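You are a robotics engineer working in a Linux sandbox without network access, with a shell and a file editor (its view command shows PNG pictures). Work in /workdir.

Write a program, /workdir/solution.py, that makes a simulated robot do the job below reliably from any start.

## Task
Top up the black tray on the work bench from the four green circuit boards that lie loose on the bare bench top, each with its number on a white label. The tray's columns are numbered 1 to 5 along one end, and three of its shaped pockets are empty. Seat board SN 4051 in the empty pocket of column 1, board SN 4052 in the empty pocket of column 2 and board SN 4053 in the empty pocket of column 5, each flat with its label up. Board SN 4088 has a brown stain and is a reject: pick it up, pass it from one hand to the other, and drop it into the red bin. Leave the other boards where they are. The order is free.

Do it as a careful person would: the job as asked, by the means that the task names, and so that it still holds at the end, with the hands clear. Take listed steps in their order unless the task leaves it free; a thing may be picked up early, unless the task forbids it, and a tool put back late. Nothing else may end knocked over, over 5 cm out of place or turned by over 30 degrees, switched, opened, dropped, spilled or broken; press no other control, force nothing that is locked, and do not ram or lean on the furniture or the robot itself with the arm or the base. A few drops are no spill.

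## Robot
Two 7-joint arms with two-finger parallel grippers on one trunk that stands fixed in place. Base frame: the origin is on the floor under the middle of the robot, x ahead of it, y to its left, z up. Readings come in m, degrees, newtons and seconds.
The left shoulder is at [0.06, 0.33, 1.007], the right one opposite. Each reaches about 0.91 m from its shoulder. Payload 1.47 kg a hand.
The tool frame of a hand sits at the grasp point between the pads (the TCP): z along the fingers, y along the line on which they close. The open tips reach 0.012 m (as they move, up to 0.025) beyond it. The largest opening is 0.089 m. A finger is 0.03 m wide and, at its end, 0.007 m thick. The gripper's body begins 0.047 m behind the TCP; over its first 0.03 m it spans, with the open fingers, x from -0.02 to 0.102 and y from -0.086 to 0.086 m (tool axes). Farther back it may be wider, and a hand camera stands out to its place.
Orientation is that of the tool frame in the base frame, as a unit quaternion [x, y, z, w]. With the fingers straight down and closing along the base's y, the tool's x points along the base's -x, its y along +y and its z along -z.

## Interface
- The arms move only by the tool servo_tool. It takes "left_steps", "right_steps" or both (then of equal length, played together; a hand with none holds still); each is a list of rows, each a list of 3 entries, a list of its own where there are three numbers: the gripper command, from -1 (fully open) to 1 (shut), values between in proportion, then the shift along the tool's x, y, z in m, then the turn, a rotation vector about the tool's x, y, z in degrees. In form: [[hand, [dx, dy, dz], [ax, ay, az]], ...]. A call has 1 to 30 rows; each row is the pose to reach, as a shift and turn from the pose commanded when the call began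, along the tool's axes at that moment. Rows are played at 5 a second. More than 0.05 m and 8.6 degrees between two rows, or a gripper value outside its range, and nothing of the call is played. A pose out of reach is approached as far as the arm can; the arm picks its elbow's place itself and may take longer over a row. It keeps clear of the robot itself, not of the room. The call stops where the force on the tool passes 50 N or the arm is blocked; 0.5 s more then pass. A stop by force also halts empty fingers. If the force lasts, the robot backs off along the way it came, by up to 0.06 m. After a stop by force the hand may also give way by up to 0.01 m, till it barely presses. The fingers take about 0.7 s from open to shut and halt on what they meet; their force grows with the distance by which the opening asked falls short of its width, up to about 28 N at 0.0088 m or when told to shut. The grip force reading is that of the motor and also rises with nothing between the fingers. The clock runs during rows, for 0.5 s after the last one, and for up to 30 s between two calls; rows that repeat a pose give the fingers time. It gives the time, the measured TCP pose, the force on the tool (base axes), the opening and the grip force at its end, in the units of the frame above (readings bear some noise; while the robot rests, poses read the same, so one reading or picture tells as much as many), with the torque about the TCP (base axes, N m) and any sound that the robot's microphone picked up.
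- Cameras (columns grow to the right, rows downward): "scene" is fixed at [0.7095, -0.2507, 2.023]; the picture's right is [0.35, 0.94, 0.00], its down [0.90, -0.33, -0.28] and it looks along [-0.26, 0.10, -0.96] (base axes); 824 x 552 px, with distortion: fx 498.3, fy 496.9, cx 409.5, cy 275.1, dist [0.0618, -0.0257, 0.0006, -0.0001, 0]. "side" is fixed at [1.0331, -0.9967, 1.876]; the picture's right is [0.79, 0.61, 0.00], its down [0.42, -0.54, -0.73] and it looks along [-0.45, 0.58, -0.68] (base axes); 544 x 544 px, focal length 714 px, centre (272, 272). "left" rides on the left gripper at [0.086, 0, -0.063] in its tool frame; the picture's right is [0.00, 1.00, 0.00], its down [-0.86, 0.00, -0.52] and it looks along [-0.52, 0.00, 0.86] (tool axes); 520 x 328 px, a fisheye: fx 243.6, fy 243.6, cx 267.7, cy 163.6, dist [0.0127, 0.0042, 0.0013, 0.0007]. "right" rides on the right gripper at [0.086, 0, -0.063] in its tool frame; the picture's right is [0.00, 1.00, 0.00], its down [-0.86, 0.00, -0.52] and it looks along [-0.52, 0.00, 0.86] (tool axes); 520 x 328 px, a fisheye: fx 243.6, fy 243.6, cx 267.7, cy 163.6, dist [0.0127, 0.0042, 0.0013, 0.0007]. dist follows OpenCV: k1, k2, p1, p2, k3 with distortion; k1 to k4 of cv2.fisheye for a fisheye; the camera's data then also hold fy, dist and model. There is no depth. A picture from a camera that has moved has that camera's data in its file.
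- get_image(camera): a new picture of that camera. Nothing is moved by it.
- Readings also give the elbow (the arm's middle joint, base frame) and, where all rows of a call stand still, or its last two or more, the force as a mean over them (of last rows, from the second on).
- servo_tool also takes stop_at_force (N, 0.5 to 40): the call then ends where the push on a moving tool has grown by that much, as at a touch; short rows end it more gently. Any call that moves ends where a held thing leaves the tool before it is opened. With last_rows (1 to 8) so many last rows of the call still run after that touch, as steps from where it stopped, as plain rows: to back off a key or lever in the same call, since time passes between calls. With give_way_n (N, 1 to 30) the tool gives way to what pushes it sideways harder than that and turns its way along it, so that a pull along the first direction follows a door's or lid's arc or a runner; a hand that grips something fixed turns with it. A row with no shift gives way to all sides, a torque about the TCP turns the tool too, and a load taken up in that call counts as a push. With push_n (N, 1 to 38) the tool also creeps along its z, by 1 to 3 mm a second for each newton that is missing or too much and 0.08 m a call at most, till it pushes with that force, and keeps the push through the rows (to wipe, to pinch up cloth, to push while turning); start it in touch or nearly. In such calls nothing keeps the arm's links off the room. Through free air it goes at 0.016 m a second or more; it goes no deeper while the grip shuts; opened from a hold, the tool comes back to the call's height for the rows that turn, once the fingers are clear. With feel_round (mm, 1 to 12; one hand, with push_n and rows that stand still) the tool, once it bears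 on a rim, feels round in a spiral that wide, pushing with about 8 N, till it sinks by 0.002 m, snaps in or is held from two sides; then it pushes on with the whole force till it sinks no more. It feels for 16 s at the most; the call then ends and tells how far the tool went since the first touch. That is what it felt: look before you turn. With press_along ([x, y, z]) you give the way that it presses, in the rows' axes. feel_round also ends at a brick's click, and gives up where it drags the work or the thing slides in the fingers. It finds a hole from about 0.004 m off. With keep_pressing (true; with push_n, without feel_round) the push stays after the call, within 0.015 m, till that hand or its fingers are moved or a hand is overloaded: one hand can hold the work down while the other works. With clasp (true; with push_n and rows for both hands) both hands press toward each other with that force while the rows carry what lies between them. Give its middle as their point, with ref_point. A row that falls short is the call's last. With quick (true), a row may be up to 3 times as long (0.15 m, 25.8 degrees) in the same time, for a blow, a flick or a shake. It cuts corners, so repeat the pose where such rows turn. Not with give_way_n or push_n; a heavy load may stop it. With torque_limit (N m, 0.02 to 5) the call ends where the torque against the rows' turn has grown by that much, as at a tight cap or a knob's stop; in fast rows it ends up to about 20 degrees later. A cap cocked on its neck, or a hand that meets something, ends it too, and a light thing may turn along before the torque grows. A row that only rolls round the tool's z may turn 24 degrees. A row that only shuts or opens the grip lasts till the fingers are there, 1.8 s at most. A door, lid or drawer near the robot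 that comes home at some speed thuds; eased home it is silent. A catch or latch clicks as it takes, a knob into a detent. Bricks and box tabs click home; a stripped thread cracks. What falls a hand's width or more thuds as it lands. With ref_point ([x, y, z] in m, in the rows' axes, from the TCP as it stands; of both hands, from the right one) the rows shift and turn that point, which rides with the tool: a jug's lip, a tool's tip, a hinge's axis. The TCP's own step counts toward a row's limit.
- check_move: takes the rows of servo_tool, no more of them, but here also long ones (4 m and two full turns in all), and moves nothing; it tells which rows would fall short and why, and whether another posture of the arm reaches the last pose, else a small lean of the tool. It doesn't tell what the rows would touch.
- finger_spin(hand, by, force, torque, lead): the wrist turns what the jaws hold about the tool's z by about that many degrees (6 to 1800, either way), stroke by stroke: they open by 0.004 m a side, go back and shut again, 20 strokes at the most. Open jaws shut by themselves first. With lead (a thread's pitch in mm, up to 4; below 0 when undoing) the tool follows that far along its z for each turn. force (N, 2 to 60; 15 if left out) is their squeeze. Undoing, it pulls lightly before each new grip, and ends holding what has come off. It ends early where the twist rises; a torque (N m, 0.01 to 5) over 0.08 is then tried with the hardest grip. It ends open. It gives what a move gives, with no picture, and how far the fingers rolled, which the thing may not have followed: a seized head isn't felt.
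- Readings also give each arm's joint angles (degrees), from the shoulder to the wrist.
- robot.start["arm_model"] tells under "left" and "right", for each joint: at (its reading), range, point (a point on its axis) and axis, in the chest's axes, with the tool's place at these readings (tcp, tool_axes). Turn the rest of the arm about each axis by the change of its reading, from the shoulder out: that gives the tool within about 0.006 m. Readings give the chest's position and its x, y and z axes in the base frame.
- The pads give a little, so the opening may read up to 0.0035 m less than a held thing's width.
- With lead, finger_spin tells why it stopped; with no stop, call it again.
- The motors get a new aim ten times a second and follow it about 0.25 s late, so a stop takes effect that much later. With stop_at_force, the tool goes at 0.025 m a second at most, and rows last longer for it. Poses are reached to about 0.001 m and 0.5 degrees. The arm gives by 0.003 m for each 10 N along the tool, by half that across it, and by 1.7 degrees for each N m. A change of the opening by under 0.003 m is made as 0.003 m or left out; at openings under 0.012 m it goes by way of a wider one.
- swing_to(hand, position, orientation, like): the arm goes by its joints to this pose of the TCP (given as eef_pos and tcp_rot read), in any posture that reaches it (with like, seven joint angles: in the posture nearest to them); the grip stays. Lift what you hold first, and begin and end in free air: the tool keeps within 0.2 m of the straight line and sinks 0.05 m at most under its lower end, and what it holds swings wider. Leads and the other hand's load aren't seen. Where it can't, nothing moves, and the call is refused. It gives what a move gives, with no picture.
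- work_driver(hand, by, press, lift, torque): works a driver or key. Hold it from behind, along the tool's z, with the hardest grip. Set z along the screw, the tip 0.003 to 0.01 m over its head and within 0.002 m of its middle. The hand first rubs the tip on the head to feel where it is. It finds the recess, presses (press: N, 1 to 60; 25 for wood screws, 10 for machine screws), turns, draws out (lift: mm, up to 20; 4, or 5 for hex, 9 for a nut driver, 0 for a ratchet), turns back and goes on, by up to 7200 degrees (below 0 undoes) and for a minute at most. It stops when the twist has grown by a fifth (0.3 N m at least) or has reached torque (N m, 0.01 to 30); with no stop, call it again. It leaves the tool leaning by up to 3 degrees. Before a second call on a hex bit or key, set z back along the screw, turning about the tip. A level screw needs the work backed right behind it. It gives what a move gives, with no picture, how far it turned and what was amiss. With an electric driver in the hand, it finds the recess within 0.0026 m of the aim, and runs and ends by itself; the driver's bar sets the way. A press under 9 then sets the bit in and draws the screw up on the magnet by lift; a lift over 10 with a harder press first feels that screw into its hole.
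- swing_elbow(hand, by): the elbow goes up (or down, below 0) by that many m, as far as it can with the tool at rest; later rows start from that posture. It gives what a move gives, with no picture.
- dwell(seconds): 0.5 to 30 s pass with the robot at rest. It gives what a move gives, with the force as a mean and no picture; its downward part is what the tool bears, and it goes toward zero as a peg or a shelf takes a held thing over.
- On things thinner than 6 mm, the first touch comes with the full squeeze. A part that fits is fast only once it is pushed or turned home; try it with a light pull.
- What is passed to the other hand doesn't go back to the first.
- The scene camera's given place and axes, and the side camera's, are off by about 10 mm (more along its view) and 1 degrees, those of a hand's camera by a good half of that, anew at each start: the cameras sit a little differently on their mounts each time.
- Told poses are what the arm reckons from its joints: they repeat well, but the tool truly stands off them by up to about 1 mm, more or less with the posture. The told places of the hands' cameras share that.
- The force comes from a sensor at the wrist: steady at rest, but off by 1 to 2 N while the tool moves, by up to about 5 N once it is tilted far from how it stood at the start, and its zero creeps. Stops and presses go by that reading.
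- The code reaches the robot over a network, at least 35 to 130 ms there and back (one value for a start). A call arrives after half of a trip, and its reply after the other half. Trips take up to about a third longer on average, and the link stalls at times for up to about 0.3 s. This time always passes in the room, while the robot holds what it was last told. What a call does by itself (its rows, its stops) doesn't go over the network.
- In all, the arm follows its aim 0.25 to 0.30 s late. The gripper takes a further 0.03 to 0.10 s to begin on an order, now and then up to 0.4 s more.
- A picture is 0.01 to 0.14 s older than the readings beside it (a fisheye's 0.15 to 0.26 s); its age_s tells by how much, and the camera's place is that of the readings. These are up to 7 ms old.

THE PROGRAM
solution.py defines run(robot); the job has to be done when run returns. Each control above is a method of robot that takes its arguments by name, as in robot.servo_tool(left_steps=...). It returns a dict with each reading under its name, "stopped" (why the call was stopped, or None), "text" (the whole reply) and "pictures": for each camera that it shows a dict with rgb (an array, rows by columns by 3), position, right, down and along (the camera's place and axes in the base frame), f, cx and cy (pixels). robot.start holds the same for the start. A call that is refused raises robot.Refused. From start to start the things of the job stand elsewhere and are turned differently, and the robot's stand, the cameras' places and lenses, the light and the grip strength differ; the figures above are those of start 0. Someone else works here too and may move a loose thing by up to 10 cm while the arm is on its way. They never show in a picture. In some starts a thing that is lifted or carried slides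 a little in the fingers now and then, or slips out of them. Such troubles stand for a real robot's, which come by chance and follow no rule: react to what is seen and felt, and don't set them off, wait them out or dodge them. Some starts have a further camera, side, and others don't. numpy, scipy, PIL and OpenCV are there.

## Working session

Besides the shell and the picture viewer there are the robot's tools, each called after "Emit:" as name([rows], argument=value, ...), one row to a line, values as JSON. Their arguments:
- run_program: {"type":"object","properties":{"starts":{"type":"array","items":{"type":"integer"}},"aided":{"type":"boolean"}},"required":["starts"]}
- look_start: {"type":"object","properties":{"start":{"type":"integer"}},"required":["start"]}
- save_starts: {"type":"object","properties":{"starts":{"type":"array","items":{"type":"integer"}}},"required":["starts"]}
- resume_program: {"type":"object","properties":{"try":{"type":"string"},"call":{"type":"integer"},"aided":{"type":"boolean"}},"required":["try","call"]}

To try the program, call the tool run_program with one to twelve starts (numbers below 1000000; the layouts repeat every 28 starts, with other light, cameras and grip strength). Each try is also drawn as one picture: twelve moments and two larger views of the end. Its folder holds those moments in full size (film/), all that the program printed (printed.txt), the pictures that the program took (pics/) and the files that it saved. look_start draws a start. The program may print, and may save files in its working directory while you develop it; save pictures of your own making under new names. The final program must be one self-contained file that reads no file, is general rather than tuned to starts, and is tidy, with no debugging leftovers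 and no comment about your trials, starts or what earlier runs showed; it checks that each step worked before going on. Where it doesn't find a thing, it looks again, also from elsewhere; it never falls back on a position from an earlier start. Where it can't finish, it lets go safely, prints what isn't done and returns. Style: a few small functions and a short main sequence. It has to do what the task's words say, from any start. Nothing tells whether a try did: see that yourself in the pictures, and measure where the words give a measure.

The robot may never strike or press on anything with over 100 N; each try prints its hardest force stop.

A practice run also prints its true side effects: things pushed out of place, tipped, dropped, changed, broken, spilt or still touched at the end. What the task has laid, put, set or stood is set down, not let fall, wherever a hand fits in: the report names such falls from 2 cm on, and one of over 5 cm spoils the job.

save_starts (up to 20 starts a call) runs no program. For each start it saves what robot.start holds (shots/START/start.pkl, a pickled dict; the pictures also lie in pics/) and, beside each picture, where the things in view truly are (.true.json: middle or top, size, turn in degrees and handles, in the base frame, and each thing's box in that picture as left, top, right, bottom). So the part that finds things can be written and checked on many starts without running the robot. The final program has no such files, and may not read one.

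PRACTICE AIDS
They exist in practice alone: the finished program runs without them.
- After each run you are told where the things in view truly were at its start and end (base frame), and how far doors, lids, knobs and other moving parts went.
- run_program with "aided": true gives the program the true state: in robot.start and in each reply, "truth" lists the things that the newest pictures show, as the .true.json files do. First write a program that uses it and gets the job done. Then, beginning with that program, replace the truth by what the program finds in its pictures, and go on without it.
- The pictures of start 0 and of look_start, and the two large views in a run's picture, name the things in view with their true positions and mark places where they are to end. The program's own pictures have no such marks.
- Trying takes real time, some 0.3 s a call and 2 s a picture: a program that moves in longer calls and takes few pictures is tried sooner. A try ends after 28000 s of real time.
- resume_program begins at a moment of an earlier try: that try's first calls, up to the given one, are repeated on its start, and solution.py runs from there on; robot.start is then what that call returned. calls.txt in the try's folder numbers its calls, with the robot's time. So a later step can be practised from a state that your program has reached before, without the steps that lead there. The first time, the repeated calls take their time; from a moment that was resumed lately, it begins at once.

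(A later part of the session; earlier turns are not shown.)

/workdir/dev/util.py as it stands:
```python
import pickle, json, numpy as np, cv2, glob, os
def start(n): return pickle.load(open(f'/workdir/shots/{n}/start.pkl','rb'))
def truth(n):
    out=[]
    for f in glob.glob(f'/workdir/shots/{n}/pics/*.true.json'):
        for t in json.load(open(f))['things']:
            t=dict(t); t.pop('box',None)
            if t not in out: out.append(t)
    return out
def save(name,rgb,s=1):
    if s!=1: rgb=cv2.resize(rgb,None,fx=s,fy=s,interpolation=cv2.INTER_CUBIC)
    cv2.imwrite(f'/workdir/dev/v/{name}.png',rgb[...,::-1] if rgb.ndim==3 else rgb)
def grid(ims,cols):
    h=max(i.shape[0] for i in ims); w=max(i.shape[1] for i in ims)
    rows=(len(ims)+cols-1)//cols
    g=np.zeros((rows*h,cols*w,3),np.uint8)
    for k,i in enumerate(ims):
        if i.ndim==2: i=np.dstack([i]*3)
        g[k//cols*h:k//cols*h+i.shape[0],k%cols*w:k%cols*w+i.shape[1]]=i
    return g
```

```bash
cd /workdir; head -75 runs/004_start0/printed.txt | sed 's/stopped in row.*got/STOP/' | grep -v "^right\|^chest" | cut -c1-900 | head -64; cd dev;  python3 -c "
from util import *
L=pickle.load(open('../runs/004_start0/log.pkl','rb'))
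print([(t,c) for t,c,r in L])
ims=[r['pictures'][c]['rgb'] for t,c,r in L if c=='left']
save('a',grid(ims[:9],3),1.25)
"
```

```text
{'stopped': None, 'left hand would fall short': 'row 2 (row 2: joint 7 at its end (1 is at the shoulder); short by 0.084 m and 37.0 degrees; another posture of the arm reaches the last pose)'} left hand would fall short: row 2 (row 2: joint 7 at its end (1 is at the shoulder); short by 0.084 m and 37.0 degrees; another posture of the arm reaches the last pose)
{'stopped': None, 'every row is in reach': ''} every row is in reach
{'stopped': None, 'left hand would fall short': 'row 2, 3 (row 2: the arm is stretched; short by 0.062 m and 0.0 degrees; no clear posture reaches the last pose from here)'} left hand would fall short: row 2, 3 (row 2: the arm is stretched; short by 0.062 m and 0.0 degrees; no clear posture reaches the last pose from here)
{'stopped': None, 'every row is in reach': ''} every row is in reach
{'stopped': None, 'left hand would fall short': 'row 2 (row 2: the arm would meet the other arm; short by 0.054 m and 0.0 degrees; no clear posture reaches the last pose from here; it does with the tool turned by [-30.0, 0.0, 0.0] degrees about the base axes)'} left hand would fall short: row 2 (row 2: the arm would meet the other arm; short by 0.054 m and 0.0 degrees; no clear posture reaches the last pose from here; it does with the tool turned by [-30.0, 0.0, 0.0] degrees about the base axes)
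time_s: 6.0
left_eef_pos: [0.5466, 0.1892, 1.0497]
left_tcp_rot: [0.676, 0.737, 0.0, 0.001]
left_contact_force: [0.1, -0.1, -0.2]
left_ft_torque: [0.01, 0.01, 0.01]
left_opening: 0.0888
left_grasp_force: 0.0
left_joint angles: [44.0, 5.9, -29.6, 97.2, 3.1, 77.6, 108.9]
left_elbow: [0.133, 0.2959, 1.2941]
time_s: 7.9
left_eef_pos: [0.5463, 0.1889, 1.0499]
left_tcp_rot: [0.676, 0.737, 0.0, -0.001]
left_contact_force: [-0.1, 0.0, -0.4]
left_ft_torque: [0.01, -0.02, 0.0]
left_opening: 0.0888
left_grasp_force: 0.0
left_joint angles: [-4.9, 5.7, 22.4, 97.0, -2.3, 77.8, 112.8]
left_elbow: [0.1391, 0.3172, 1.294]
left go [0.5462 0.189  0.96  ] -> [0.546  0.1885 0.9604] aerr 0.13 None [0.5, 0.0, 0.5] 0.0559 [-4.3, 7.8, 21.6, 109.2, -3.3, 63.6, 113.6] 9.1
left go [0.5462 0.189  0.96  ] -> [0.5463 0.19   0.9597] aerr 0.06 None [0.0, 0.0, 0.2] 0.0559 [-4.4, 7.7, 21.6, 109.4, -3.2, 63.4, 113.4] 9.9
zero [0.5462 0.1899 0.9596] [0.676, 0.737, 0.0, 0.0] []
zero [0.5462 0.1899 0.9596] [0.676, 0.737, 0.0, 0.0] []
zero [0.5462 0.1899 0.9596] [0.676, 0.737, 0.0, 0.0] []
tiny [0.5462 0.1899 0.9596] [0.676, 0.737, 0.0, 0.0]
tiny [0.5462 0.1899 0.9596] [0.676, 0.737, 0.0, 0.0]
tiny [0.5464 0.1909 0.9601] [0.676, 0.737, 0.0, 0.0]
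tiny [0.5463 0.1906 0.96  ] [0.676, 0.737, 0.0, 0.0]
left go [0.5462 0.189  0.92  ] -> [0.5458 0.1885 0.9202] aerr 0.06 None [0.0, 0.1, 0.1] 0.0559 [-3.8, 10.2, 21.1, 113.2, -4.3, 57.3, 114.3] 16.6
left go [0.5462 0.189  0.9114] -> [0.5465 0.1892 0.9109] aerr 0.06 None [0.1, -0.2, -0.4] 0.0559 [-3.7, 10.9, 21.0, 114.0, -4.7, 55.9, 114.5] 17.5
left go [0.5462 0.189  0.9114] -> [0.5464 0.1892 0.9109] aerr 0.43 None [0.3, 0.2, 0.2] 0.0347 [-3.7, 10.9, 20.9, 114.0, -4.7, 55.9, 115.0] 18.3
27.5
left go [0.5462 0.189  1.    ] -> [0.5453 0.1894 1.0003] aerr 0.37 None [0.3, -0.1, -0.3] 0.0347 [-3.7, 5.7, 20.8, 105.1, -2.1, 69.2, 112.7] 19.6
[([0.533, 0.225, 0.976], -175.0, 0), ([0.722, -0.005, 0.918], -90.0, 0)]
left go [0.647 0.005 1.   ] -> [0.6367 0.027  0.9999] aerr 9.76 None [0.0, -0.2, -0.1] 0.0347 [58.1, 64.0, -87.7, 50.9, 68.1, 104.5, 175.1] 23.2
left go [0.647 0.005 0.97 ] -> [0.638  0.0249 0.9956] aerr 8.38 None [0.2, 0.0, -0.6] 0.0347 [57.2, 70.9, -101.2, 50.0, 81.8, 110.6, 175.5] 24.3
[([0.6, 0.021, 0.969], -98.0, 3), ([0.722, -0.005, 0.918], -90.0, 0)]
left go [0.647 0.005 0.955] -> [0.6371 0.0221 0.9932] aerr 8.38 None [0.4, -0.2, -0.3] 0.0347 [56.9, 74.3, -107.8, 50.4, 88.6, 113.5, 175.3] 25.9
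[([0.599, 0.018, 0.966], -98.0, 3), ([0.722, -0.005, 0.918], -90.0, 0)]
left go [0.647 0.005 0.935] -> [0.6354 0.0196 0.989 ] aerr 8.03 None [0.4, 0.2, 2.4] 0.0347 [57.7, 74.7, -107.6, 51.3, 88.4, 113.2, 175.6] 27.4
[([0.597, 0.015, 0.963], -98.0, 2), ([0.722, -0.005, 0.918], -90.0, 0)]
left go [0.6354 0.0196 0.989 ] -> [0.6359 0.0194 0.988 ] aerr None None [-0.1, 0.0, -0.2] 0.0488 [57.8, 74.9, -107.6, 51.6, 88.4, 113.0, 175.5] 28.4
left go [0.647 0.005 0.98 ] -> [0.6358 0.0186 0.987 ] aerr 8.03 None [-0.1, 0.0, 0.0] 0.0488 [58.0, 75.0, -107.6, 51.8, 88.4, 112.8, 175.5] 29.2
[([0.611, -0.005, 0.918], -93.0, 0), ([0.722, -0.005, 0.918], -90.0, 0)]
left go [ 0.42 -0.04  1.  ] -> [ 0.4781 -0.0238  0.9942] aerr 2.77 None [-0.3, -0.2, -0.1] 0.0 [88.2, 86.7, -122.7, 88.2, 86.8, 122.7, 175.3] 30.9
left go [ 0.42 -0.04  0.96] -> [ 0.4735 -0.0246  0.9913] aerr 2.77 None [0.0, 0.1, -0.1] 0.0 [87.5, 89.4, -125.3, 89.1, 89.5, 125.3, 175.2] 31.9
left go [ 0.42 -0.04  0.92] -> [ 0.4592 -0.0273  0.9732] aerr 2.19 None [0.2, -0.1, -0.1] 0.0 [90.5, 92.6, -125.0, 93.7, 90.3, 125.2, 175.4] 34.5
left go [ 0.42 -0.04  1.  ] -> [ 0.4581 -0.0269  0.9733] aerr 2.19 None [-0.1, 0.2, -0.3] 0.0 [90.7, 92.7, -125.1, 93.9, 90.2, 125.2, 175.4] 35.3
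left go [ 0.61  -0.079  1.   ] -> [ 0.4592 -0.0272  0.9744] aerr 2.19 None [0.3, 0.4, -0.1] 0.0 [90.5, 92.4, -125.1, 93.5, 90.2, 125.2, 175.5] 36.1
left go [ 0.61  -0.079  0.96 ] -> [ 0.4603 -0.0279  0.9733] aerr 2.31 None [0.0, 0.3, 0.0] 0.0 [91.0, 91.6, -124.0, 93.4, 89.4, 124.1, 175.5] 36.9
left go [ 0.61  -0.079  0.92 ] -> [ 0.4616 -0.0294  0.9713] aerr 2.88 None [-0.1, 0.2, -0.1] 0.0 [92.0, 89.9, -122.0, 93.2, 87.7, 122.0, 175.3] 37.9
left go [ 0.61  -0.079  1.   ] -> [ 0.4634 -0.0302  0.9714] aerr 2.88 None [0.1, -0.1, 0.0] 0.0 [91.7, 89.8, -121.8, 92.7, 87.8, 121.9, 175.5] 38.7
left go [ 0.535 -0.068  1.   ] -> [ 0.4644 -0.0306  0.9713] aerr 2.88 None [0.2, 0.3, -0.1] 0.0 [90.9, 90.7, -122.8, 92.4, 89.0, 122.9, 175.6] 39.6
left go [ 0.535 -0.068  0.96 ] -> [ 0.4641 -0.0308  0.9702] aerr 3.33 None [-0.1, 0.5, -0.2] 0.0 [91.0, 90.8, -122.7, 92.6, 89.0, 122.8, 175.1] 40.4
left go [ 0.535 -0.068  0.92 ] -> [ 0.466  -0.0329  0.9681] aerr 3.46 None [0.0, 0.2, 0.1] 0.0 [90.6, 90.7, -122.4, 91.4, 88.9, 122.7, 175.5] 41.4
left go [ 0.535 -0.068  1.   ] -> [ 0.4671 -0.0331  0.968 ] aerr 3.43 None [0.0, 0.1, -0.2] 0.0 [90.4, 90.6, -122.3, 91.1, 88.9, 122.7, 175.6] 42.2
left go [ 0.465 -0.06   1.   ] -> [ 0.467  -0.0331  0.9681] aerr 3.43 None [0.0, 0.0, 0.0] 0.0 [90.4, 90.6, -122.3, 91.2, 88.9, 122.7, 175.6] 43.0
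left go [ 0.465 -0.06   0.96 ] -> [ 0.467  -0.0331  0.9681] aerr 3.43 None [0.1, 0.0, -0.1] 0.0 [90.4, 90.6, -122.3, 91.2, 88.9, 122.7, 175.6] 43.8
left go [ 0.465 -0.06   0.92 ] -> [ 0.4658 -0.0345  0.9626] aerr 3.76 None [-0.2, 0.0, 0.2] 0.0 [88.9, 94.3, -125.4, 91.8, 92.9, 125.7, 175.3] 45.0
[('hover', 'left'), ('low', 'left'), ('at', 'left'), ('shut', 'left'), ('lifted', 'left'), ('lifted', 'side'), ('over', 'left'), ('over2', 'left'), ('down', 'left'), ('after', 'left')]
```

View /workdir/dev/v/a.png

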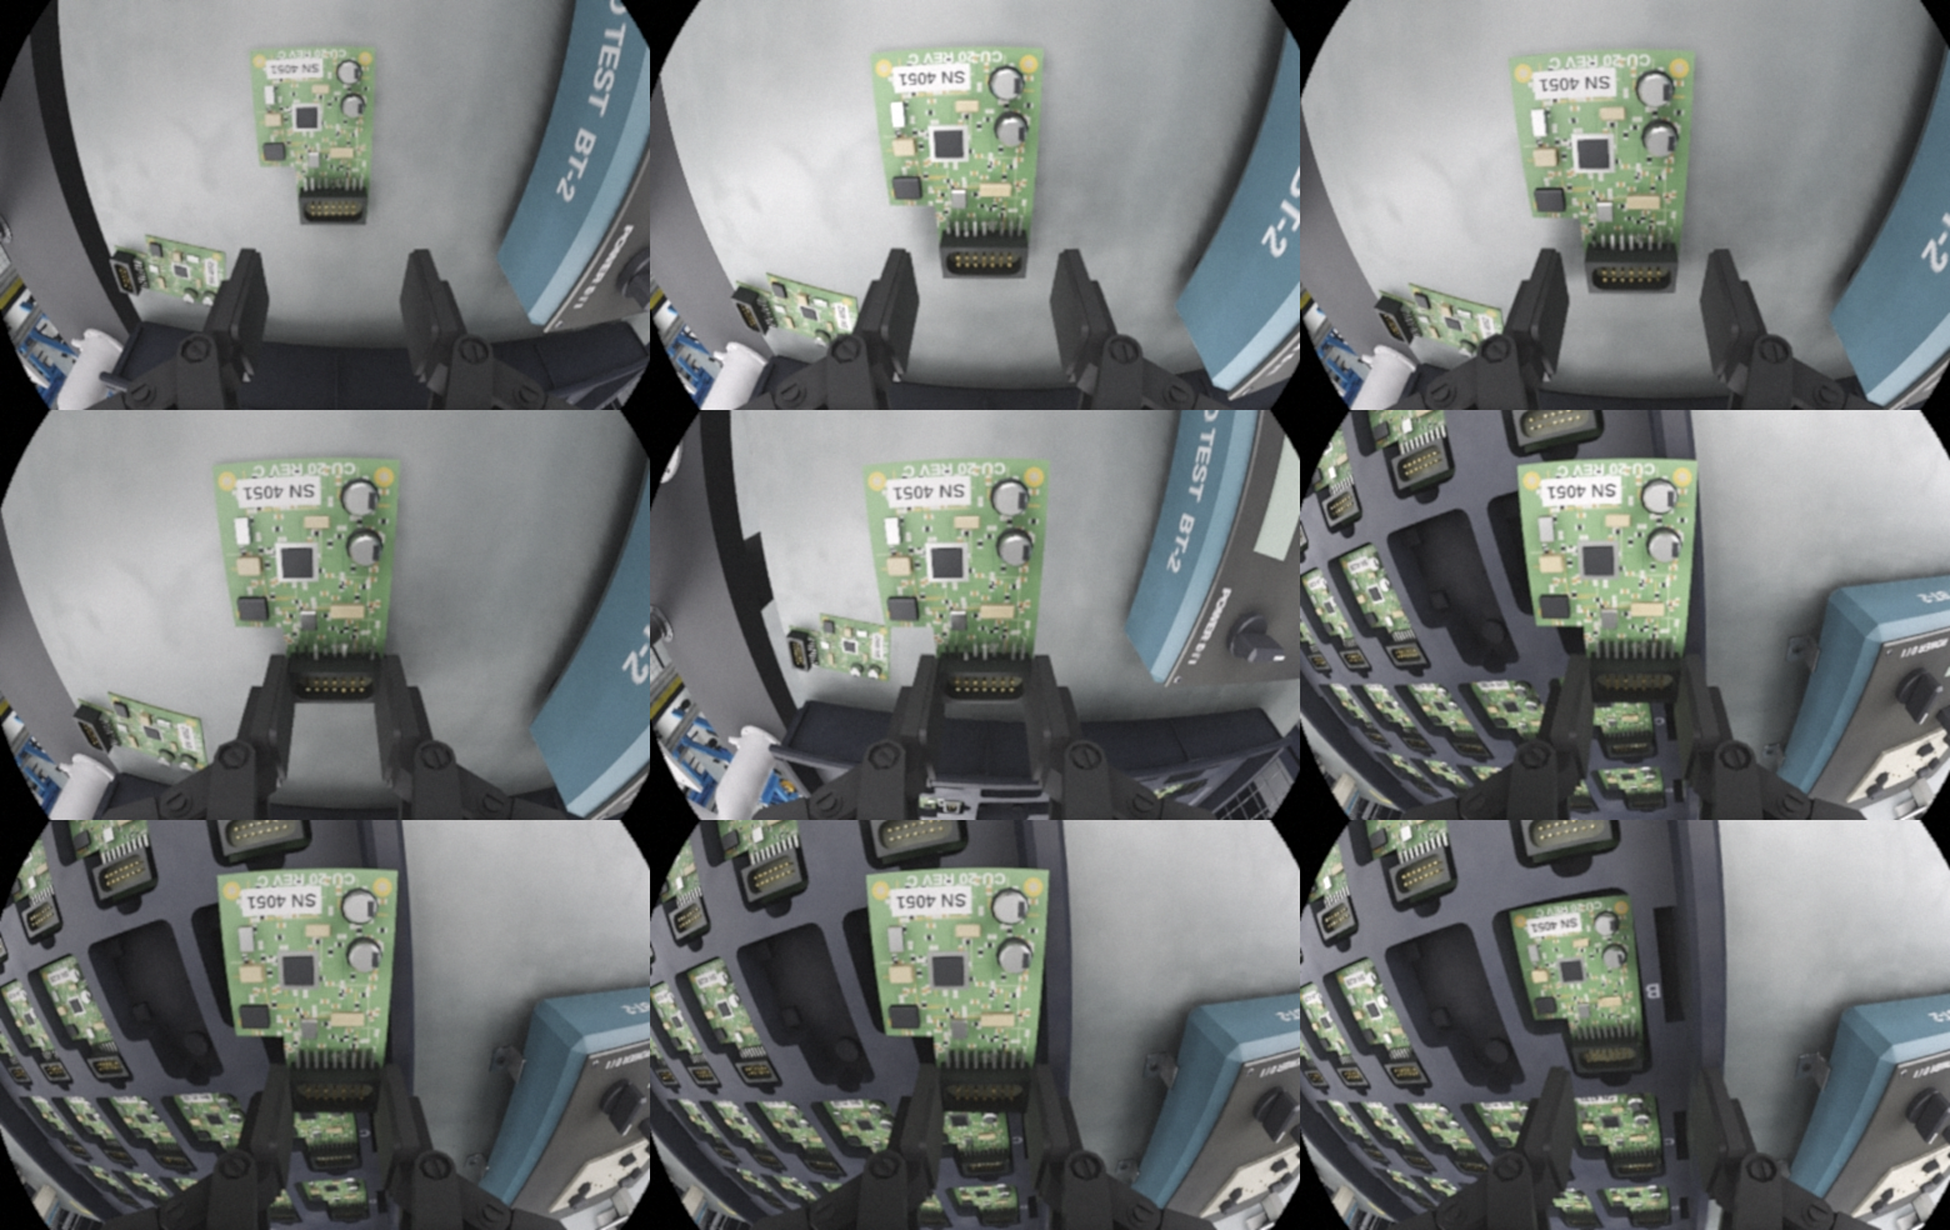

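```bash
cd /workdir
cat > dev/p1.py <<'E'
import itertools

import cv2
import numpy as np
from scipy.spatial.transform import Rotation

UP = np.array([0.0, 0.0, 1.0])


class Trouble(Exception):
    """A step did not work."""


# ---------------------------------------------------------------- poses

def pose(at=(0, 0, 0), turn=(0, 0, 0)):
    """4 x 4 pose from a place and a rotation vector in degrees."""
    out = np.eye(4)
    out[:3, :3] = Rotation.from_rotvec(turn, degrees=True).as_matrix()
    out[:3, 3] = at
    return out


def turn_of(frame):
    return Rotation.from_matrix(frame[:3, :3]).as_rotvec(degrees=True)


def heading(frame):
    return np.degrees(np.arctan2(frame[1, 0], frame[0, 0]))


def carry(frame, points):
    return np.asarray(points) @ frame[:3, :3].T + frame[:3, 3]


def gap(one, other):
    """Distance (m) and angle (degrees) between two poses."""
    step = inv(one) @ other
    return norm(step[:3, 3]), norm(turn_of(step))


def pointing_down(yaw, lean=0.0):
    """Tool turned so that its x has this heading; a lean lifts the camera's side."""
    return pose(turn=(0, 0, yaw)) @ pose(turn=(180, 0, 0)) @ pose(turn=(0, lean, 0))


inv, norm = np.linalg.inv, np.linalg.norm


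class Arm:
    def __init__(self, robot, readings, name):
        self.robot, self.readings, self.name = robot, readings, name
        model = robot.start["arm_model"][name]
        chest = np.eye(4)
        chest[:3, :3] = np.transpose(robot.start["chest axes"])
        chest[:3, 3] = robot.start["chest position"]
        self.rest = np.radians(model["at"])
        self.limit = np.radians(model["range"]) + np.radians([8, -8])
        self.points = carry(chest, model["point"])
        axes = np.array(model["axis"]) @ chest[:3, :3].T
        self.axes = axes / norm(axes, axis=1, keepdims=True)
        self.home = np.eye(4)
        self.home[:3] = np.column_stack([*model["tool_axes"], model["tcp"]])
        self.home = chest @ self.home
        self.shoulder = self.points[0]
        self.grip = -1.0

    def read(self, what):
        return np.array(self.readings[f"{self.name}_{what}"])

    @property
    def tool(self):
        return pose(self.read("eef_pos"), Rotation.from_quat(self.read("tcp_rot")).as_rotvec(degrees=True))

    @property
    def joints(self):
        return np.radians(self.read("joint angles"))

    def forward(self, joints):
        """Tool poses, joint places and joint axes for rows of joint angles."""
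        frame = np.tile(np.eye(4), (len(joints), 1, 1))
        places, axes = [], []
        for point, axis, angle in zip(self.points, self.axes, (joints - self.rest).T):
            places.append(frame[:, :3, :3] @ point + frame[:, :3, 3])
            axes.append(frame[:, :3, :3] @ axis)
            link = np.tile(np.eye(4), (len(joints), 1, 1))
            link[:, :3, :3] = Rotation.from_rotvec(angle[:, None] * axis).as_matrix()
            link[:, :3, 3] = point - link[:, :3, :3] @ point
            frame = frame @ link
        return frame @ self.home, np.stack(places, 1), np.stack(axes, 1)

    def solve(self, goals, joints, rounds=40):
        """Joint angles near the given ones that reach the goals, and whether they do."""
        for _ in range(rounds):
            tools, places, axes = self.forward(joints)
            twist = Rotation.from_matrix(goals[..., :3, :3] @ tools[:, :3, :3].transpose(0, 2, 1)).as_rotvec()
            error = np.hstack([goals[..., :3, 3] - tools[:, :3, 3], 0.2 * twist])
            slope = np.concatenate([np.cross(axes, tools[:, None, :3, 3] - places), 0.2 * axes], 2)
            pull = (slope @ error[..., None])[..., 0]
            slope[((joints <= self.limit[:, 0]) & (pull < 0)) | ((joints >= self.limit[:, 1]) & (pull > 0))] = 0
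            step = (slope @ np.linalg.solve(slope.transpose(0, 2, 1) @ slope + 2e-4 * np.eye(6), error[..., None]))[..., 0]
            step /= np.maximum(1, np.abs(step).max(1, keepdims=True) / 0.4)
            joints = np.clip(joints + step, *self.limit.T)
        return joints, norm(error, axis=1) < 5e-4

    def postures(self, goal):
        """Postures that reach the goal with the elbow well up, with their costs, the easiest first."""
        bearing = np.degrees(np.arctan2(*(goal[:2, 3] - self.shoulder[:2])[::-1])) * self.axes[0, 2]
        seeds = np.radians([[bearing - swivel, 30, swivel, 80, roll, 80, spin]
                            for swivel in (-50, 0, 50) for roll in (-80, 0, 80) for spin in (-120, 0, 120)])
        joints, reached = self.solve(goal, seeds)
        elbow = self.forward(joints)[1][:, 3, 2] - self.shoulder[2]
        room = np.minimum(joints - self.limit[:, 0], self.limit[:, 1] - joints).min(1)
        cost = 4 * np.maximum(0, 0.3 - room) + 3 * np.maximum(0, 0.7 - joints[:, 3]) + 0.3 * np.abs(joints[:, [2, 4]]).sum(1)
        usable = np.flatnonzero(reached & (elbow > 0.08) & (joints[:, 3] > 0.52))
        return sorted(((cost[k], joints[k]) for k in usable), key=lambda found: found[0])

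    def call(self, method, **arguments):
        reply = getattr(self.robot, method)(**arguments)
        self.readings.update(reply)
        return reply["stopped"]

    def move(self, goal, step=0.03, **options):
        """Straight move; tells why it was stopped, if it was."""
        way = inv(self.tool) @ goal
        shift, turn = way[:3, 3], turn_of(way)
        count = int(np.clip(np.ceil(max(norm(shift) / step, norm(turn) / 6)), 1, 29))
        rows = [[self.grip, (shift * k / count).tolist(), (turn * k / count).tolist()] for k in [*range(1, count + 1), count]]
        return self.call("servo_tool", **{f"{self.name}_steps": rows}, **options)

    def set_opening(self, width):
        self.grip = float(np.clip(1 - width / 0.0445, -1, 1))
        return self.call("servo_tool", **{f"{self.name}_steps": [[self.grip, [0, 0, 0], [0, 0, 0]]] * 2})

    def swing(self, goal, joints):
        return self.call("swing_to", hand=self.name, position=goal[:3, 3].tolist(),
                         orientation=Rotation.from_matrix(goal[:3, :3]).as_quat().tolist(), like=np.degrees(joints).tolist())
E
cat > dev/t_ik.py <<'E'
from util import *; from p1 import *; import time
class R: pass
r=R(); r.start=start(0)
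np.set_printoptions(precision=1,suppress=True,linewidth=150)
for name,at,yaw,lean in [('left',(.647,.005,.94),180,0),('left',(.647,.005,1.03),180,0),('left',(.697,-.137,.94),180,0),('right',(.535,-.29,.94),180,0),('right',(.535,-.33,.94),180,0),('right',(.868,-.503,.91),0,35),('right',(.868,-.503,.91),-12,45),('right',(.868,-.503,.91),168,-35),('left',(.2,.43,.91),-137,0),('left',(.2,.43,.91),40,0)]:
    a=Arm(r,dict(r.start),name); t=time.time(); P=a.postures(pose(at)@pointing_down(yaw,lean)); print(name,at,yaw,lean,len(P),round(time.time()-t,3))
    for c,q in P[:2]: print('   ',round(c,2),np.degrees(q))
E
cd dev; python3 t_ik.py
```

```text
left (0.647, 0.005, 0.94) 180 0 15 0.038
    0.05 [  26.3   45.     5.    56.4   -3.6   78.8 -149.4]
    0.14 [  20.8   45.7   15.4   56.2  -11.2   79.3 -146.2]
left (0.647, 0.005, 1.03) 180 0 0 0.037
left (0.697, -0.137, 0.94) 180 0 0 0.037
right (0.535, -0.29, 0.94) 180 0 27 0.038
    0.67 [ 106.6  -38.5  -87.5  115.4  -40.9   71.9 -145.1]
    0.69 [ -73.6   37.4   92.1  115.6  -39.9   71.2 -145.9]
right (0.535, -0.33, 0.94) 180 0 27 0.037
    0.67 [-101.3  -38.7   87.   115.8   41.1   72.   149.7]
    0.67 [ 101.3  -38.7  -87.   115.8  -41.1   71.9 -149.8]
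right (0.868, -0.503, 0.91) 0 35 16 0.037
    0.06 [-17.9  58.8   9.1  51.6   1.8  36.  -16.7]
    0.06 [-18.8  58.9  10.8  51.6  -0.3  36.  -15.8]
right (0.868, -0.503, 0.91) -12 45 21 0.037
    0.0 [-12.1  52.8   0.1  68.4   0.1  13.8  -0.2]
    0.05 [-9.7 52.9 -3.2 68.3  6.5 13.9 -4.3]
right (0.868, -0.503, 0.91) 168 -35 19 0.036
    1.24 [  6.2  64.  -40.   50.9  47.9  41.3 160.9]
    1.26 [ -30.4   64.1   40.1   50.9  -47.9   41.3 -161.2]
left (0.2, 0.43, 0.91) -137 0 20 0.037
    1.23 [ -28.4  -69.5   -6.7  172.4   -6.4   77.1 -166.2]
    1.23 [ -27.8  -69.6   -7.2  172.4   -7.    77.1 -165.7]
left (0.2, 0.43, 0.91) 40 0 21 0.037
    1.17 [-35.7 -69.1   0.2 172.5   0.2  76.6   4.3]
    1.17 [-35.8 -69.1   0.2 172.5   0.2  76.6   4.3]
```

```bash
cd /workdir; cat > dev/expl.py <<'E'

import pickle
LOG = []
def shot(arm, tag, cam=None):
    r = arm.robot.get_image(camera=cam or arm.name)
    LOG.append((tag, cam or arm.name, r['pictures'][cam or arm.name], {k: v for k, v in arm.readings.items() if k not in ('pictures', 'truth', 'text', 'arm_model')}, r.get('truth')))
    return r
def goto(arm, T, z=1.03):
    def up(T):
        U = T.copy(); U[2, 3] = max(U[2, 3], z); return U
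    P = arm.postures(up(T))
    if not P: print('unreachable', T[:3, 3]); return False
    if arm.tool[2, 3] < z - 0.002: arm.move(up(arm.tool))
    c, q = min(P, key=lambda f: f[0] + 0.1 * np.abs(f[1] - arm.joints).sum())
    try: arm.swing(up(T), q)
    except arm.robot.Refused as e: print('refused', e); return False
    dq = np.degrees(arm.joints - q).round(1)
    s = arm.move(T)
    print(arm.name, T[:3, 3].round(4), np.round(gap(arm.tool, T), 4), s, 'dq', np.abs(dq).max(), arm.readings['time_s'])
    return True
def looking(pt, dist, yaw, lean):
    R = pointing_down(yaw, lean)
    return pose(np.array(pt) - R[:3, :3] @ (dist * np.array([-0.517, 0, 0.856]) + [0.086, 0, -0.063])) @ R
def dump(): pickle.dump(LOG, open('log.pkl', 'wb'))
E
cat dev/p1.py dev/expl.py > solution.py; cat >> solution.py <<'E'
def run(robot):
    rd = dict(robot.start); L = Arm(robot, rd, 'left'); R = Arm(robot, rd, 'right')
    goto(R, pose((0.3, -0.55, 1.15)) @ pointing_down(-30))
    for yaw in range(0, 360, 45):
        for lean, d in ((30, 0.16), (0, 0.17)):
            if goto(L, looking((0.51, 0.27, 0.882) if lean else (0.533, 0.225, 0.882), d + 0.02, yaw + lean, lean), 1.0): shot(L, 'board')
    for yaw, lean, d, pt in ((-30, 30, 0.2, (0.55, -0.04)), (-40, 30, 0.16, (0.61, -0.04)), (60, 20, 0.2, (0.55, -0.04)), (-120, 20, 0.2, (0.55, -0.04)), (180, 0, 0.2, (0.55, -0.04)), (-30, 30, 0.3, (0.55, -0.1)), (0, 0, 0.2, (0.55, -0.04)), (-90, 30, 0.17, (0.5, 0.0))):
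        if goto(L, looking((*pt, 0.918), d, yaw, lean), 1.0): shot(L, 'tray')
    L.set_opening(0.0)
    for name, p, z in (('plate', (0.42, -0.04), 0.96), ('pocket', (0.60, -0.005), 0.96), ('plate', (0.552, -0.03), 0.96), ('conn', (0.535, -0.068), 0.97), ('wall', (0.45, 0.052), 1.0), ('bench', (0.5, 0.15), 0.93)):
        T = pose((*p, z)) @ pointing_down(0 if name in ('wall', 'conn') or p[0] < 0.5 else -90)
        goto(L, T, 1.0)
        for k in range(2):
            s = L.move(pose((0, 0, -0.03)) @ L.tool, step=0.0015, stop_at_force=1.5)
            if s: break
        print('TOUCH', name, L.tool[:3, 3], L.read('contact_force')); shot(L, 'touch' + name)
        L.move(T)
    goto(L, pose((0.47, 0.48, 1.0)) @ pointing_down(20, 30), 1.0)
    for w in (0.089, 0.07, 0.052, 0.035, 0.016, 0.0):
        L.set_opening(w); shot(L, 'fingers')
    goto(L, pose((0.45, -0.05, 1.15)) @ pointing_down(-90, 90))
    L.set_opening(0.05)
    goto(R, pose((0.52, -0.13, 1.3)) @ pointing_down(90, 0)); shot(R, 'other')
    goto(R, pose((0.45, -0.07, 1.33)) @ pointing_down(90, 0)); shot(R, 'other'); shot(R, 'side', 'side')
    dump()
E
```

```text
(no output)
```

Emit:
run_program(starts=[0], aided=true)

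```text
start 0: the program ran to its end; ended at 186 s after 149 calls; force stops 0; side effects: none; picture: runs/005_start0/film.png
truly, at the start (base frame, m): circuit board middle [0.469, 0.354, 0.887], turned 158.0 degrees; rework bin middle [0.46, -0.452, 0.91], turned 180.0 degrees; circuit board middle [0.533, 0.225, 0.887], turned -175.0 degrees; station tray pocket B1 top [0.61, -0.005, 0.911], turned -90.0 degrees; circuit board middle [0.43, 0.122, 0.887], turned 83.0 degrees; station tray pocket B2 top [0.61, -0.079, 0.911], turned -90.0 degrees; circuit board middle [0.742, -0.493, 0.887], turned -159.0 degrees; station tray pocket A5 top [0.498, -0.299, 0.911], turned -90.0 degrees; circuit board middle [0.498, -0.152, 0.918], turned -91.0 degrees; circuit board middle [0.498, -0.225, 0.918], turned -90.0 degrees; circuit board middle [0.498, -0.078, 0.918], turned -91.0 degrees; circuit board middle [0.498, -0.005, 0.918], turned -90.0 degrees; circuit board middle [0.61, -0.153, 0.918], turned -90.0 degrees; circuit board middle [0.61, -0.225, 0.918], turned -90.0 degrees; circuit board middle [0.61, -0.299, 0.918], turned -89.0 degrees; station tray middle [0.66, -0.152, 0.917], turned -90.0 degrees
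truly, at the end (base frame, m): circuit board middle [0.469, 0.354, 0.887], turned 158.0 degrees; rework bin middle [0.46, -0.452, 0.91], turned 180.0 degrees; circuit board middle [0.533, 0.225, 0.887], turned -175.0 degrees; station tray pocket B1 top [0.611, -0.007, 0.911], turned -90.0 degrees; circuit board middle [0.529, 0.129, 0.887], turned 76.0 degrees; station tray pocket B2 top [0.611, -0.081, 0.911], turned -90.0 degrees; circuit board middle [0.742, -0.493, 0.887], turned -159.0 degrees; station tray pocket A5 top [0.499, -0.301, 0.911], turned -90.0 degrees; circuit board middle [0.498, -0.08, 0.918], turned -90.0 degrees; circuit board middle [0.499, -0.007, 0.918], turned -90.0 degrees; circuit board middle [0.499, -0.154, 0.918], turned -90.0 degrees; white near button middle [0.444, -0.58, 0.904], slid to -0.0 (shut 0.0, open 0.004); black far button middle [0.444, -0.63, 0.904], slid to -0.0 (shut 0.0, open 0.004); circuit board middle [0.499, -0.227, 0.918], turned -90.0 degrees; circuit board middle [0.611, -0.155, 0.918], turned -90.0 degrees; circuit board middle [0.611, -0.227, 0.918], turned -90.0 degrees
truly, parts that move: white near button slides from 0 (shut) to 4 (open) mm: -0 at the start, -0 to -0 on the way, -0 at the end; black far button slides from 0 (shut) to 4 (open) mm: -0 at the start, -0 to -0 on the way, -0 at the end; red stop button slides from 0 (shut) to 7 (open) mm: 0 at the start, 0 to 0 on the way, 0 at the end; drive switch turns from 0 (shut) to 90 (open) degrees: 0 at the start, 0 to 0 on the way, 0 at the end; clamp switch turns from 0 (shut) to 90 (open) degrees: 0 at the start, 0 to 0 on the way, 0 at the end; tester power switch turns from 0 (shut) to 90 (open) degrees: 0 at the start, 0 to 0 on the way, 0 at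 the end; green start button slides from 0 (shut) to 4 (open) mm: -0 at the start, -0 to -0 on the way, -0 at the end; test probes slides from 0 (shut) to 3 (open) mm: -0 at the start, -0 to -0 on the way, -0 at the end
right [ 0.3  -0.55  1.15] [1.00e-04 1.16e-01] None dq 1.7 4.3
left [0.4759 0.2503 0.9644] [0.0013 0.2777] None dq 0.4 10.6
left [0.5452 0.225  0.9816] [0.0009 0.1621] None dq 1.6 15.0
left [0.4998 0.2319 0.9644] [0.0005 0.1287] None dq 2.0 20.1
left [0.5416 0.2336 0.9816] [0.0011 0.3253] None dq 2.9 24.3
left [0.5297 0.2359 0.9644] [3.00e-04 3.95e-01] None dq 1.5 29.0
left [0.533  0.2372 0.9816] [0.0007 0.1811] None dq 2.7 32.8
left [0.5481 0.2598 0.9644] [0.0008 0.2303] None dq 1.5 37.3
left [0.5244 0.2336 0.9816] [0.0013 0.2577] None dq 4.3 41.6
left [0.5441 0.2897 0.9644] [0.0005 0.2815] None dq 2.2 50.4
left [0.5208 0.225  0.9816] [0.0008 0.4132] None dq 1.0 55.0
left [0.5202 0.3081 0.9644] [0.0008 0.3319] None dq 1.9 60.1
left [0.5244 0.2164 0.9816] [0.0004 0.2678] None dq 13.3 63.7
left [0.4903 0.3041 0.9644] [0.0008 0.2878] None dq 0.5 67.5
left [0.533  0.2128 0.9816] [0.0012 0.2563] None dq 6.6 71.4
left [0.4719 0.2802 0.9644] [3.00e-04 4.59e-01] None dq 0.4 75.7
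left [0.5416 0.2164 0.9816] [0.0002 0.1797] None dq 0.8 79.7
left [ 0.5162 -0.0205  1.0204] [0.0011 0.1592] None dq 13.4 83.6
left [ 0.5795 -0.0144  0.9804] [0.0005 0.0799] None dq 1.0 86.0
left [ 0.5397 -0.0579  1.0256] [1.000e-04 4.418e-01] None dq 1.4 91.1
left [ 0.5603 -0.0221  1.0256] [0.001  0.3686] None dq 5.0 97.0
left [ 0.5326 -0.04    1.0262] [0.0007 0.4862] None dq 3.4 99.7
left [ 0.5179 -0.0815  1.1204] [0.0005 0.3028] None dq 1.8 104.7
left [ 0.5674 -0.04    1.0262] [0.0004 0.3624] None dq 3.7 107.3
left [0.5    0.0396 0.9904] [0.0013 0.3624] None dq 3.2 111.5
left [ 0.42 -0.04  0.96] [0.0006 0.3801] None dq 0.3 118.7
TOUCH plate [ 0.42   -0.0398  0.9494] [ 0.1 -0.1  0.6]
left [ 0.6   -0.005  0.96 ] [0.0005 0.2292] None dq 2.1 127.5
TOUCH pocket [ 0.5995 -0.005   0.9354] [0.2 0.4 0.4]
left [ 0.552 -0.03   0.96 ] [0.0005 0.2292] None dq 0.7 136.6
TOUCH plate [ 0.552  -0.0301  0.9496] [0.3 0.2 0.5]
left [ 0.535 -0.068  0.97 ] [0.0009 0.1621] None dq 0.8 144.8
TOUCH conn [ 0.5349 -0.0675  0.9496] [0.8 0.2 0.5]
left [0.45  0.052 1.   ] [0.0011 0.4725] None dq 2.4 153.8
TOUCH wall [0.4496 0.0513 0.9794] [0.5 0.  0.7]
left [0.5  0.15 0.93] [0.0006 0.4132] None dq 5.4 162.9
TOUCH bench [0.4999 0.1497 0.9178] [0.2 0.3 0.5]
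left [0.47 0.48 1.  ] [0.0012 0.1341] None dq 0.6 171.1
left [ 0.45 -0.05  1.15] [0.0003 0.1621] None dq 68.2 184.8
unreachable [ 0.52 -0.13  1.3 ]
unreachable [ 0.45 -0.07  1.33]
```

```bash
cd /workdir/dev; python3 -c "
from util import *
L=pickle.load(open('../runs/005_start0/log.pkl','rb'))
for i,(t,c,p,rd,tr) in enumerate(L):
    print(i,t,rd['time_s'],[x['top'] for x in tr if 'B2' in x['name']],[x['centre'] for x in tr if x['name']=='circuit board' and 0.1<x['centre'][1]<0.15], rd['left_opening'])
"; cat ../runs/005_start0/calls.txt | sed -n 100,125p | tr '\n' ';'
```

```text
0 board 10.6 [[0.61, -0.079, 0.911]] [[0.43, 0.122, 0.887]] 0.0888
1 board 15.0 [[0.61, -0.079, 0.911]] [[0.43, 0.122, 0.887]] 0.0888
2 board 20.1 [[0.61, -0.079, 0.911]] [[0.43, 0.122, 0.887]] 0.0888
3 board 24.3 [[0.61, -0.079, 0.911]] [[0.43, 0.122, 0.887]] 0.0888
4 board 29.0 [[0.61, -0.079, 0.911]] [[0.43, 0.122, 0.887]] 0.0888
5 board 32.8 [[0.61, -0.079, 0.911]] [[0.43, 0.122, 0.887]] 0.0888
6 board 37.3 [[0.61, -0.079, 0.911]] [[0.43, 0.122, 0.887]] 0.0888
7 board 41.6 [[0.61, -0.079, 0.911]] [[0.43, 0.122, 0.887]] 0.0888
8 board 50.4 [[0.61, -0.079, 0.911]] [[0.43, 0.122, 0.887]] 0.0888
9 board 55.0 [[0.61, -0.079, 0.911]] [[0.43, 0.122, 0.887]] 0.0888
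10 board 60.1 [[0.611, -0.081, 0.911]] [[0.43, 0.122, 0.887]] 0.0888
11 board 63.7 [[0.611, -0.081, 0.911]] [[0.43, 0.122, 0.887]] 0.0888
12 board 67.5 [[0.611, -0.081, 0.911]] [[0.43, 0.122, 0.887]] 0.0888
13 board 71.4 [[0.611, -0.081, 0.911]] [[0.43, 0.122, 0.887]] 0.0888
14 board 75.7 [[0.611, -0.081, 0.911]] [[0.43, 0.122, 0.887]] 0.0888
15 board 79.7 [[0.611, -0.081, 0.911]] [[0.43, 0.122, 0.887]] 0.0888
16 tray 83.6 [[0.611, -0.081, 0.911]] [[0.43, 0.122, 0.887]] 0.0888
17 tray 86.0 [[0.611, -0.081, 0.911]] [[0.43, 0.122, 0.887]] 0.0888
18 tray 91.1 [[0.611, -0.081, 0.911]] [[0.43, 0.122, 0.887]] 0.0888
19 tray 97.0 [[0.611, -0.081, 0.911]] [[0.43, 0.122, 0.887]] 0.0888
20 tray 99.7 [[0.611, -0.081, 0.911]] [[0.43, 0.122, 0.887]] 0.0888
21 tray 104.7 [[0.611, -0.081, 0.911]] [[0.43, 0.122, 0.887]] 0.0888
22 tray 107.3 [[0.611, -0.081, 0.911]] [[0.43, 0.122, 0.887]] 0.0888
23 tray 111.5 [[0.611, -0.081, 0.911]] [[0.43, 0.122, 0.887]] 0.0888
24 touchplate 121.2 [[0.611, -0.081, 0.911]] [[0.43, 0.122, 0.887]] 0.0
25 touchpocket 131.9 [[0.611, -0.081, 0.911]] [[0.43, 0.122, 0.887]] 0.0
26 touchplate 138.9 [[0.611, -0.081, 0.911]] [[0.43, 0.122, 0.887]] 0.0
27 touchconn 148.6 [[0.611, -0.081, 0.911]] [[0.43, 0.122, 0.887]] 0.0
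28 touchwall 157.6 [[0.611, -0.081, 0.911]] [[0.43, 0.122, 0.887]] 0.0
29 touchbench 165.5 [[0.611, -0.081, 0.911]] [[0.529, 0.129, 0.887]] 0.0
30 fingers 172.7 [[0.611, -0.081, 0.911]] [[0.529, 0.129, 0.887]] 0.0888
31 fingers 174.2 [[0.611, -0.081, 0.911]] [[0.529, 0.129, 0.887]] 0.0699
32 fingers 175.4 [[0.611, -0.081, 0.911]] [[0.529, 0.129, 0.887]] 0.052
33 fingers 176.7 [[0.611, -0.081, 0.911]] [[0.529, 0.129, 0.887]] 0.0347
34 fingers 177.9 [[0.611, -0.081, 0.911]] [[0.529, 0.129, 0.887]] 0.0161
35 fingers 179.4 [[0.611, -0.081, 0.911]] [[0.529, 0.129, 0.887]] 0.0
36 other 186.2 [[0.611, -0.081, 0.911]] [[0.529, 0.129, 0.887]] 0.0497
37 other 186.2 [[0.611, -0.081, 0.911]] [[0.529, 0.129, 0.887]] 0.0497
38 side 186.2 [[0.611, -0.081, 0.911]] [[0.529, 0.129, 0.887]] 0.0497
100 126.3 s swing_to;101 127.5 s servo_tool;102 131.9 s servo_tool;103 132.0 s get_image;104 133.1 s servo_tool;105 134.3 s servo_tool;106 135.3 s swing_to;107 136.6 s servo_tool;108 138.9 s servo_tool;109 139.0 s get_image;110 140.0 s servo_tool;111 141.2 s servo_tool;112 143.8 s swing_to;113 144.8 s servo_tool;114 148.6 s servo_tool;115 148.8 s get_image;116 149.8 s servo_tool;117 151.0 s servo_tool;118 152.8 s swing_to;119 153.8 s servo_tool;120 157.6 s servo_tool;121 157.6 s get_image;122 158.7 s servo_tool;123 161.5 s swing_to;124 162.9 s servo_tool;125 165.5 s servo_tool;
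```

```bash
cd /workdir/dev; python3 -c "
from util import *; from p1 import *
np.set_printoptions(precision=3,suppress=True,linewidth=150)
class R: pass
r=R(); r.start=start(0); a=Arm(r,dict(r.start),'left')
L=pickle.load(open('../runs/005_start0/log.pkl','rb'))
for i in (8,9,10): print(L[i][3]['left_joint angles'],L[i][3]['left_elbow'])
q0,q1=[np.radians(L[i][3]['left_joint angles']) for i in (9,10)]
T,P,A=a.forward(np.linspace(q0,q1,9))
for t,p in zip(T,P): print(t[:3,3],t[:3,2],p[3])
print([round(t[1]-t[0],1) for t in [(L[i][3]['time_s'],L[i+1][3]['time_s']) for i in range(20)]])
for i in range(0,24,4):
    T=a.forward(np.radians([L[i][3]['left_joint angles']]))[0][0]; print(T[:3,3]-L[i][3]['left_eef_pos'])
"
```

```text
[-17.1, 26.7, 19.3, 83.3, 7.2, 97.1, -148.6] [0.2329, 0.365, 1.2459]
[-68.8, 33.1, 96.2, 111.9, -33.8, 75.2, -141.6] [0.1651, 0.456, 1.2559]
[-12.9, 7.7, 2.7, 110.2, 27.4, 77.7, -124.9] [0.1491, 0.3479, 1.2898]
[0.522 0.225 0.982] [-0.006 -0.003 -1.   ] [0.165 0.456 1.256]
[0.507 0.23  0.942] [-0.156 -0.017 -0.988] [0.177 0.438 1.259]
[0.494 0.239 0.914] [-0.27  -0.044 -0.962] [0.185 0.42  1.262]
[0.486 0.25  0.898] [-0.345 -0.089 -0.934] [0.188 0.403 1.266]
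[0.483 0.261 0.892] [-0.38  -0.151 -0.913] [0.188 0.387 1.27 ]
[0.486 0.272 0.896] [-0.374 -0.226 -0.9  ] [0.183 0.374 1.275]
[0.494 0.284 0.91 ] [-0.328 -0.31  -0.892] [0.175 0.362 1.28 ]
[0.506 0.295 0.933] [-0.247 -0.398 -0.883] [0.163 0.354 1.285]
[0.52  0.307 0.963] [-0.134 -0.486 -0.863] [0.15  0.348 1.29 ]
[4.4, 5.1, 4.2, 4.7, 3.8, 4.5, 4.3, 8.8, 4.6, 5.1, 3.6, 3.8, 3.9, 4.3, 4.0, 3.9, 2.4, 5.1, 5.9, 2.7]
[0. 0. 0.]
[0. 0. 0.]
[ 0.    -0.001  0.001]
[-0.  0. -0.]
[0.    0.001 0.   ]
[-0.001 -0.001  0.001]
```

```bash
cd /workdir/dev
cat > p2.py <<'E'

class View:
    """A picture with its camera."""

    def __init__(self, picture, correction=np.eye(4)):
        self.lens = picture
        self.told = np.eye(4)
        self.told[:3] = np.column_stack([picture[key] for key in ("right", "down", "along", "position")])
        self.camera = self.told @ correction
        rgb = picture["rgb"].astype(np.float32)
        self.rgb = rgb

    def project(self, points):
        x, y, z = np.moveaxis(carry(inv(self.camera), points), -1, 0)
        lens = self.lens
        k = lens.get("dist", np.zeros(5))
        if lens.get("model") == "fisheye":
            off = np.hypot(x, y) + 1e-9
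            angle = np.arctan2(off, z)
            scale = angle * np.polyval([*k[::-1], 1], angle ** 2) / off
            u, v = x * scale, y * scale
        else:
            x, y = x / z, y / z
            square = x * x + y * y
            scale = np.polyval([k[4], k[1], k[0], 1], np.minimum(square, 1.5))
            u = x * scale + 2 * k[2] * x * y + k[3] * (square + 2 * x * x)
            v = y * scale + 2 * k[3] * x * y + k[2] * (square + 2 * y * y)
        return np.stack([lens["cx"] + lens["f"] * u, lens["cy"] + lens.get("fy", lens["f"]) * v], -1)

    def flat(self, frame, half, cell):
        """The picture as it lies on the plane of this frame: columns along its x, rows along its y."""
        x, y = np.meshgrid(*(np.arange(-round(h / cell), round(h / cell) + 1) * cell for h in half))
        pixels = self.project(carry(frame, np.dstack([x, y, 0 * x]))).astype(np.float32)
        return cv2.remap(self.rgb, pixels, None, cv2.INTER_CUBIC)
E
cat > lib.py <<'E'
from util import *
exec(open('/workdir/dev/p1.py').read()); exec(open('/workdir/dev/p2.py').read())
np.set_printoptions(precision=4,suppress=True,linewidth=160)
def u8(a): return np.clip(a,0,255).astype(np.uint8)
E
cat > cal1.py <<'E'
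from lib import *
from scipy.optimize import least_squares
L=pickle.load(open('../runs/005_start0/log.pkl','rb'))
L4=pickle.load(open('../runs/004_start0/log.pkl','rb')); L3=pickle.load(open('../runs/003_start0/log.pkl','rb'))
pics=[l[2] for l in L[:16]]+[r['pictures']['left'] for t,c,r in L4[:3]]+[L3[i][2]['pictures']['left'] for i in (1,4)]
B=pose((.533,.225,.8816),(0,0,-175-90))
V=[View(p) for p in pics]
for v in V: v.g=cv2.GaussianBlur(v.rgb,(0,0),1.0)
x,y=np.meshgrid(np.arange(-.018,.049,.0007),np.arange(-.032,.032,.0007)); P=np.dstack([x,y,0*x])
m=~((y<-.006)&(x>.006)&(x<.042))
W=carry(B,P)
def samp(v,c,s):
    v.camera=v.told@c
    im=cv2.remap(v.g,v.project(W).astype(np.float32),None,cv2.INTER_LINEAR)
    im=cv2.GaussianBlur(im,(0,0),s)[m]
    im=im-im.mean(0); return im/im.std()
def res(p,s):
    c=pose(p[:3]/1000,p[3:6]); S=np.array([samp(v,c,s) for v in V]); return (S-S.mean(0)).ravel()[::3]
p=np.zeros(6)
for s in (8,4,2,1):
    for it in range(6):
        r=res(p,s); J=np.array([(res(p+d,s)-res(p-d,s))/2/d.sum() for d in np.eye(6)*[.3,.3,.3,.1,.1,.1]]).T
        p=p-np.linalg.solve(J.T@J+10*np.eye(6),J.T@r)
    print(s,p,r.std())
c=pose(p[:3]/1000,p[3:6]); np.save('c0.npy',c)
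F=[View(q,c).flat(B,(.055,.04),.0001) for q in pics]
M=np.median(F,0)
def ticks(im,cell=.0001):
    im=u8(im).copy(); h,w=im.shape[:2]
    for k in range(-50,55,5):
        for a in range(-40,45,5): cv2.circle(im,(w//2+int(k*.001/cell),h//2+int(a*.001/cell)),1 if (k%10 or a%10) else 2,(255,0,0),-1)
        if k%10==0: cv2.putText(im,str(k),(w//2+int(k*.001/cell)-10,15),0,.5,(0,0,255)); cv2.putText(im,str(k),(2,h//2+int(k*.001/cell)+4),0,.5,(0,0,255))
    return im
save('a',grid([ticks(M),ticks(F[18])],1))
E
python3 cal1.py
```

```text
8 [-0.4959  1.8787 -3.9928  0.1499  0.1815 -0.9256] 0.26783288
4 [-0.7413  0.948  -2.0114 -0.0616  0.2704 -0.4857] 0.29837146
2 [-0.7657  0.3261 -1.0913 -0.2331  0.2833 -0.2454] 0.33278856
1 [-0.7348  0.2051 -0.9628 -0.2772  0.2751 -0.1886] 0.35750213
```

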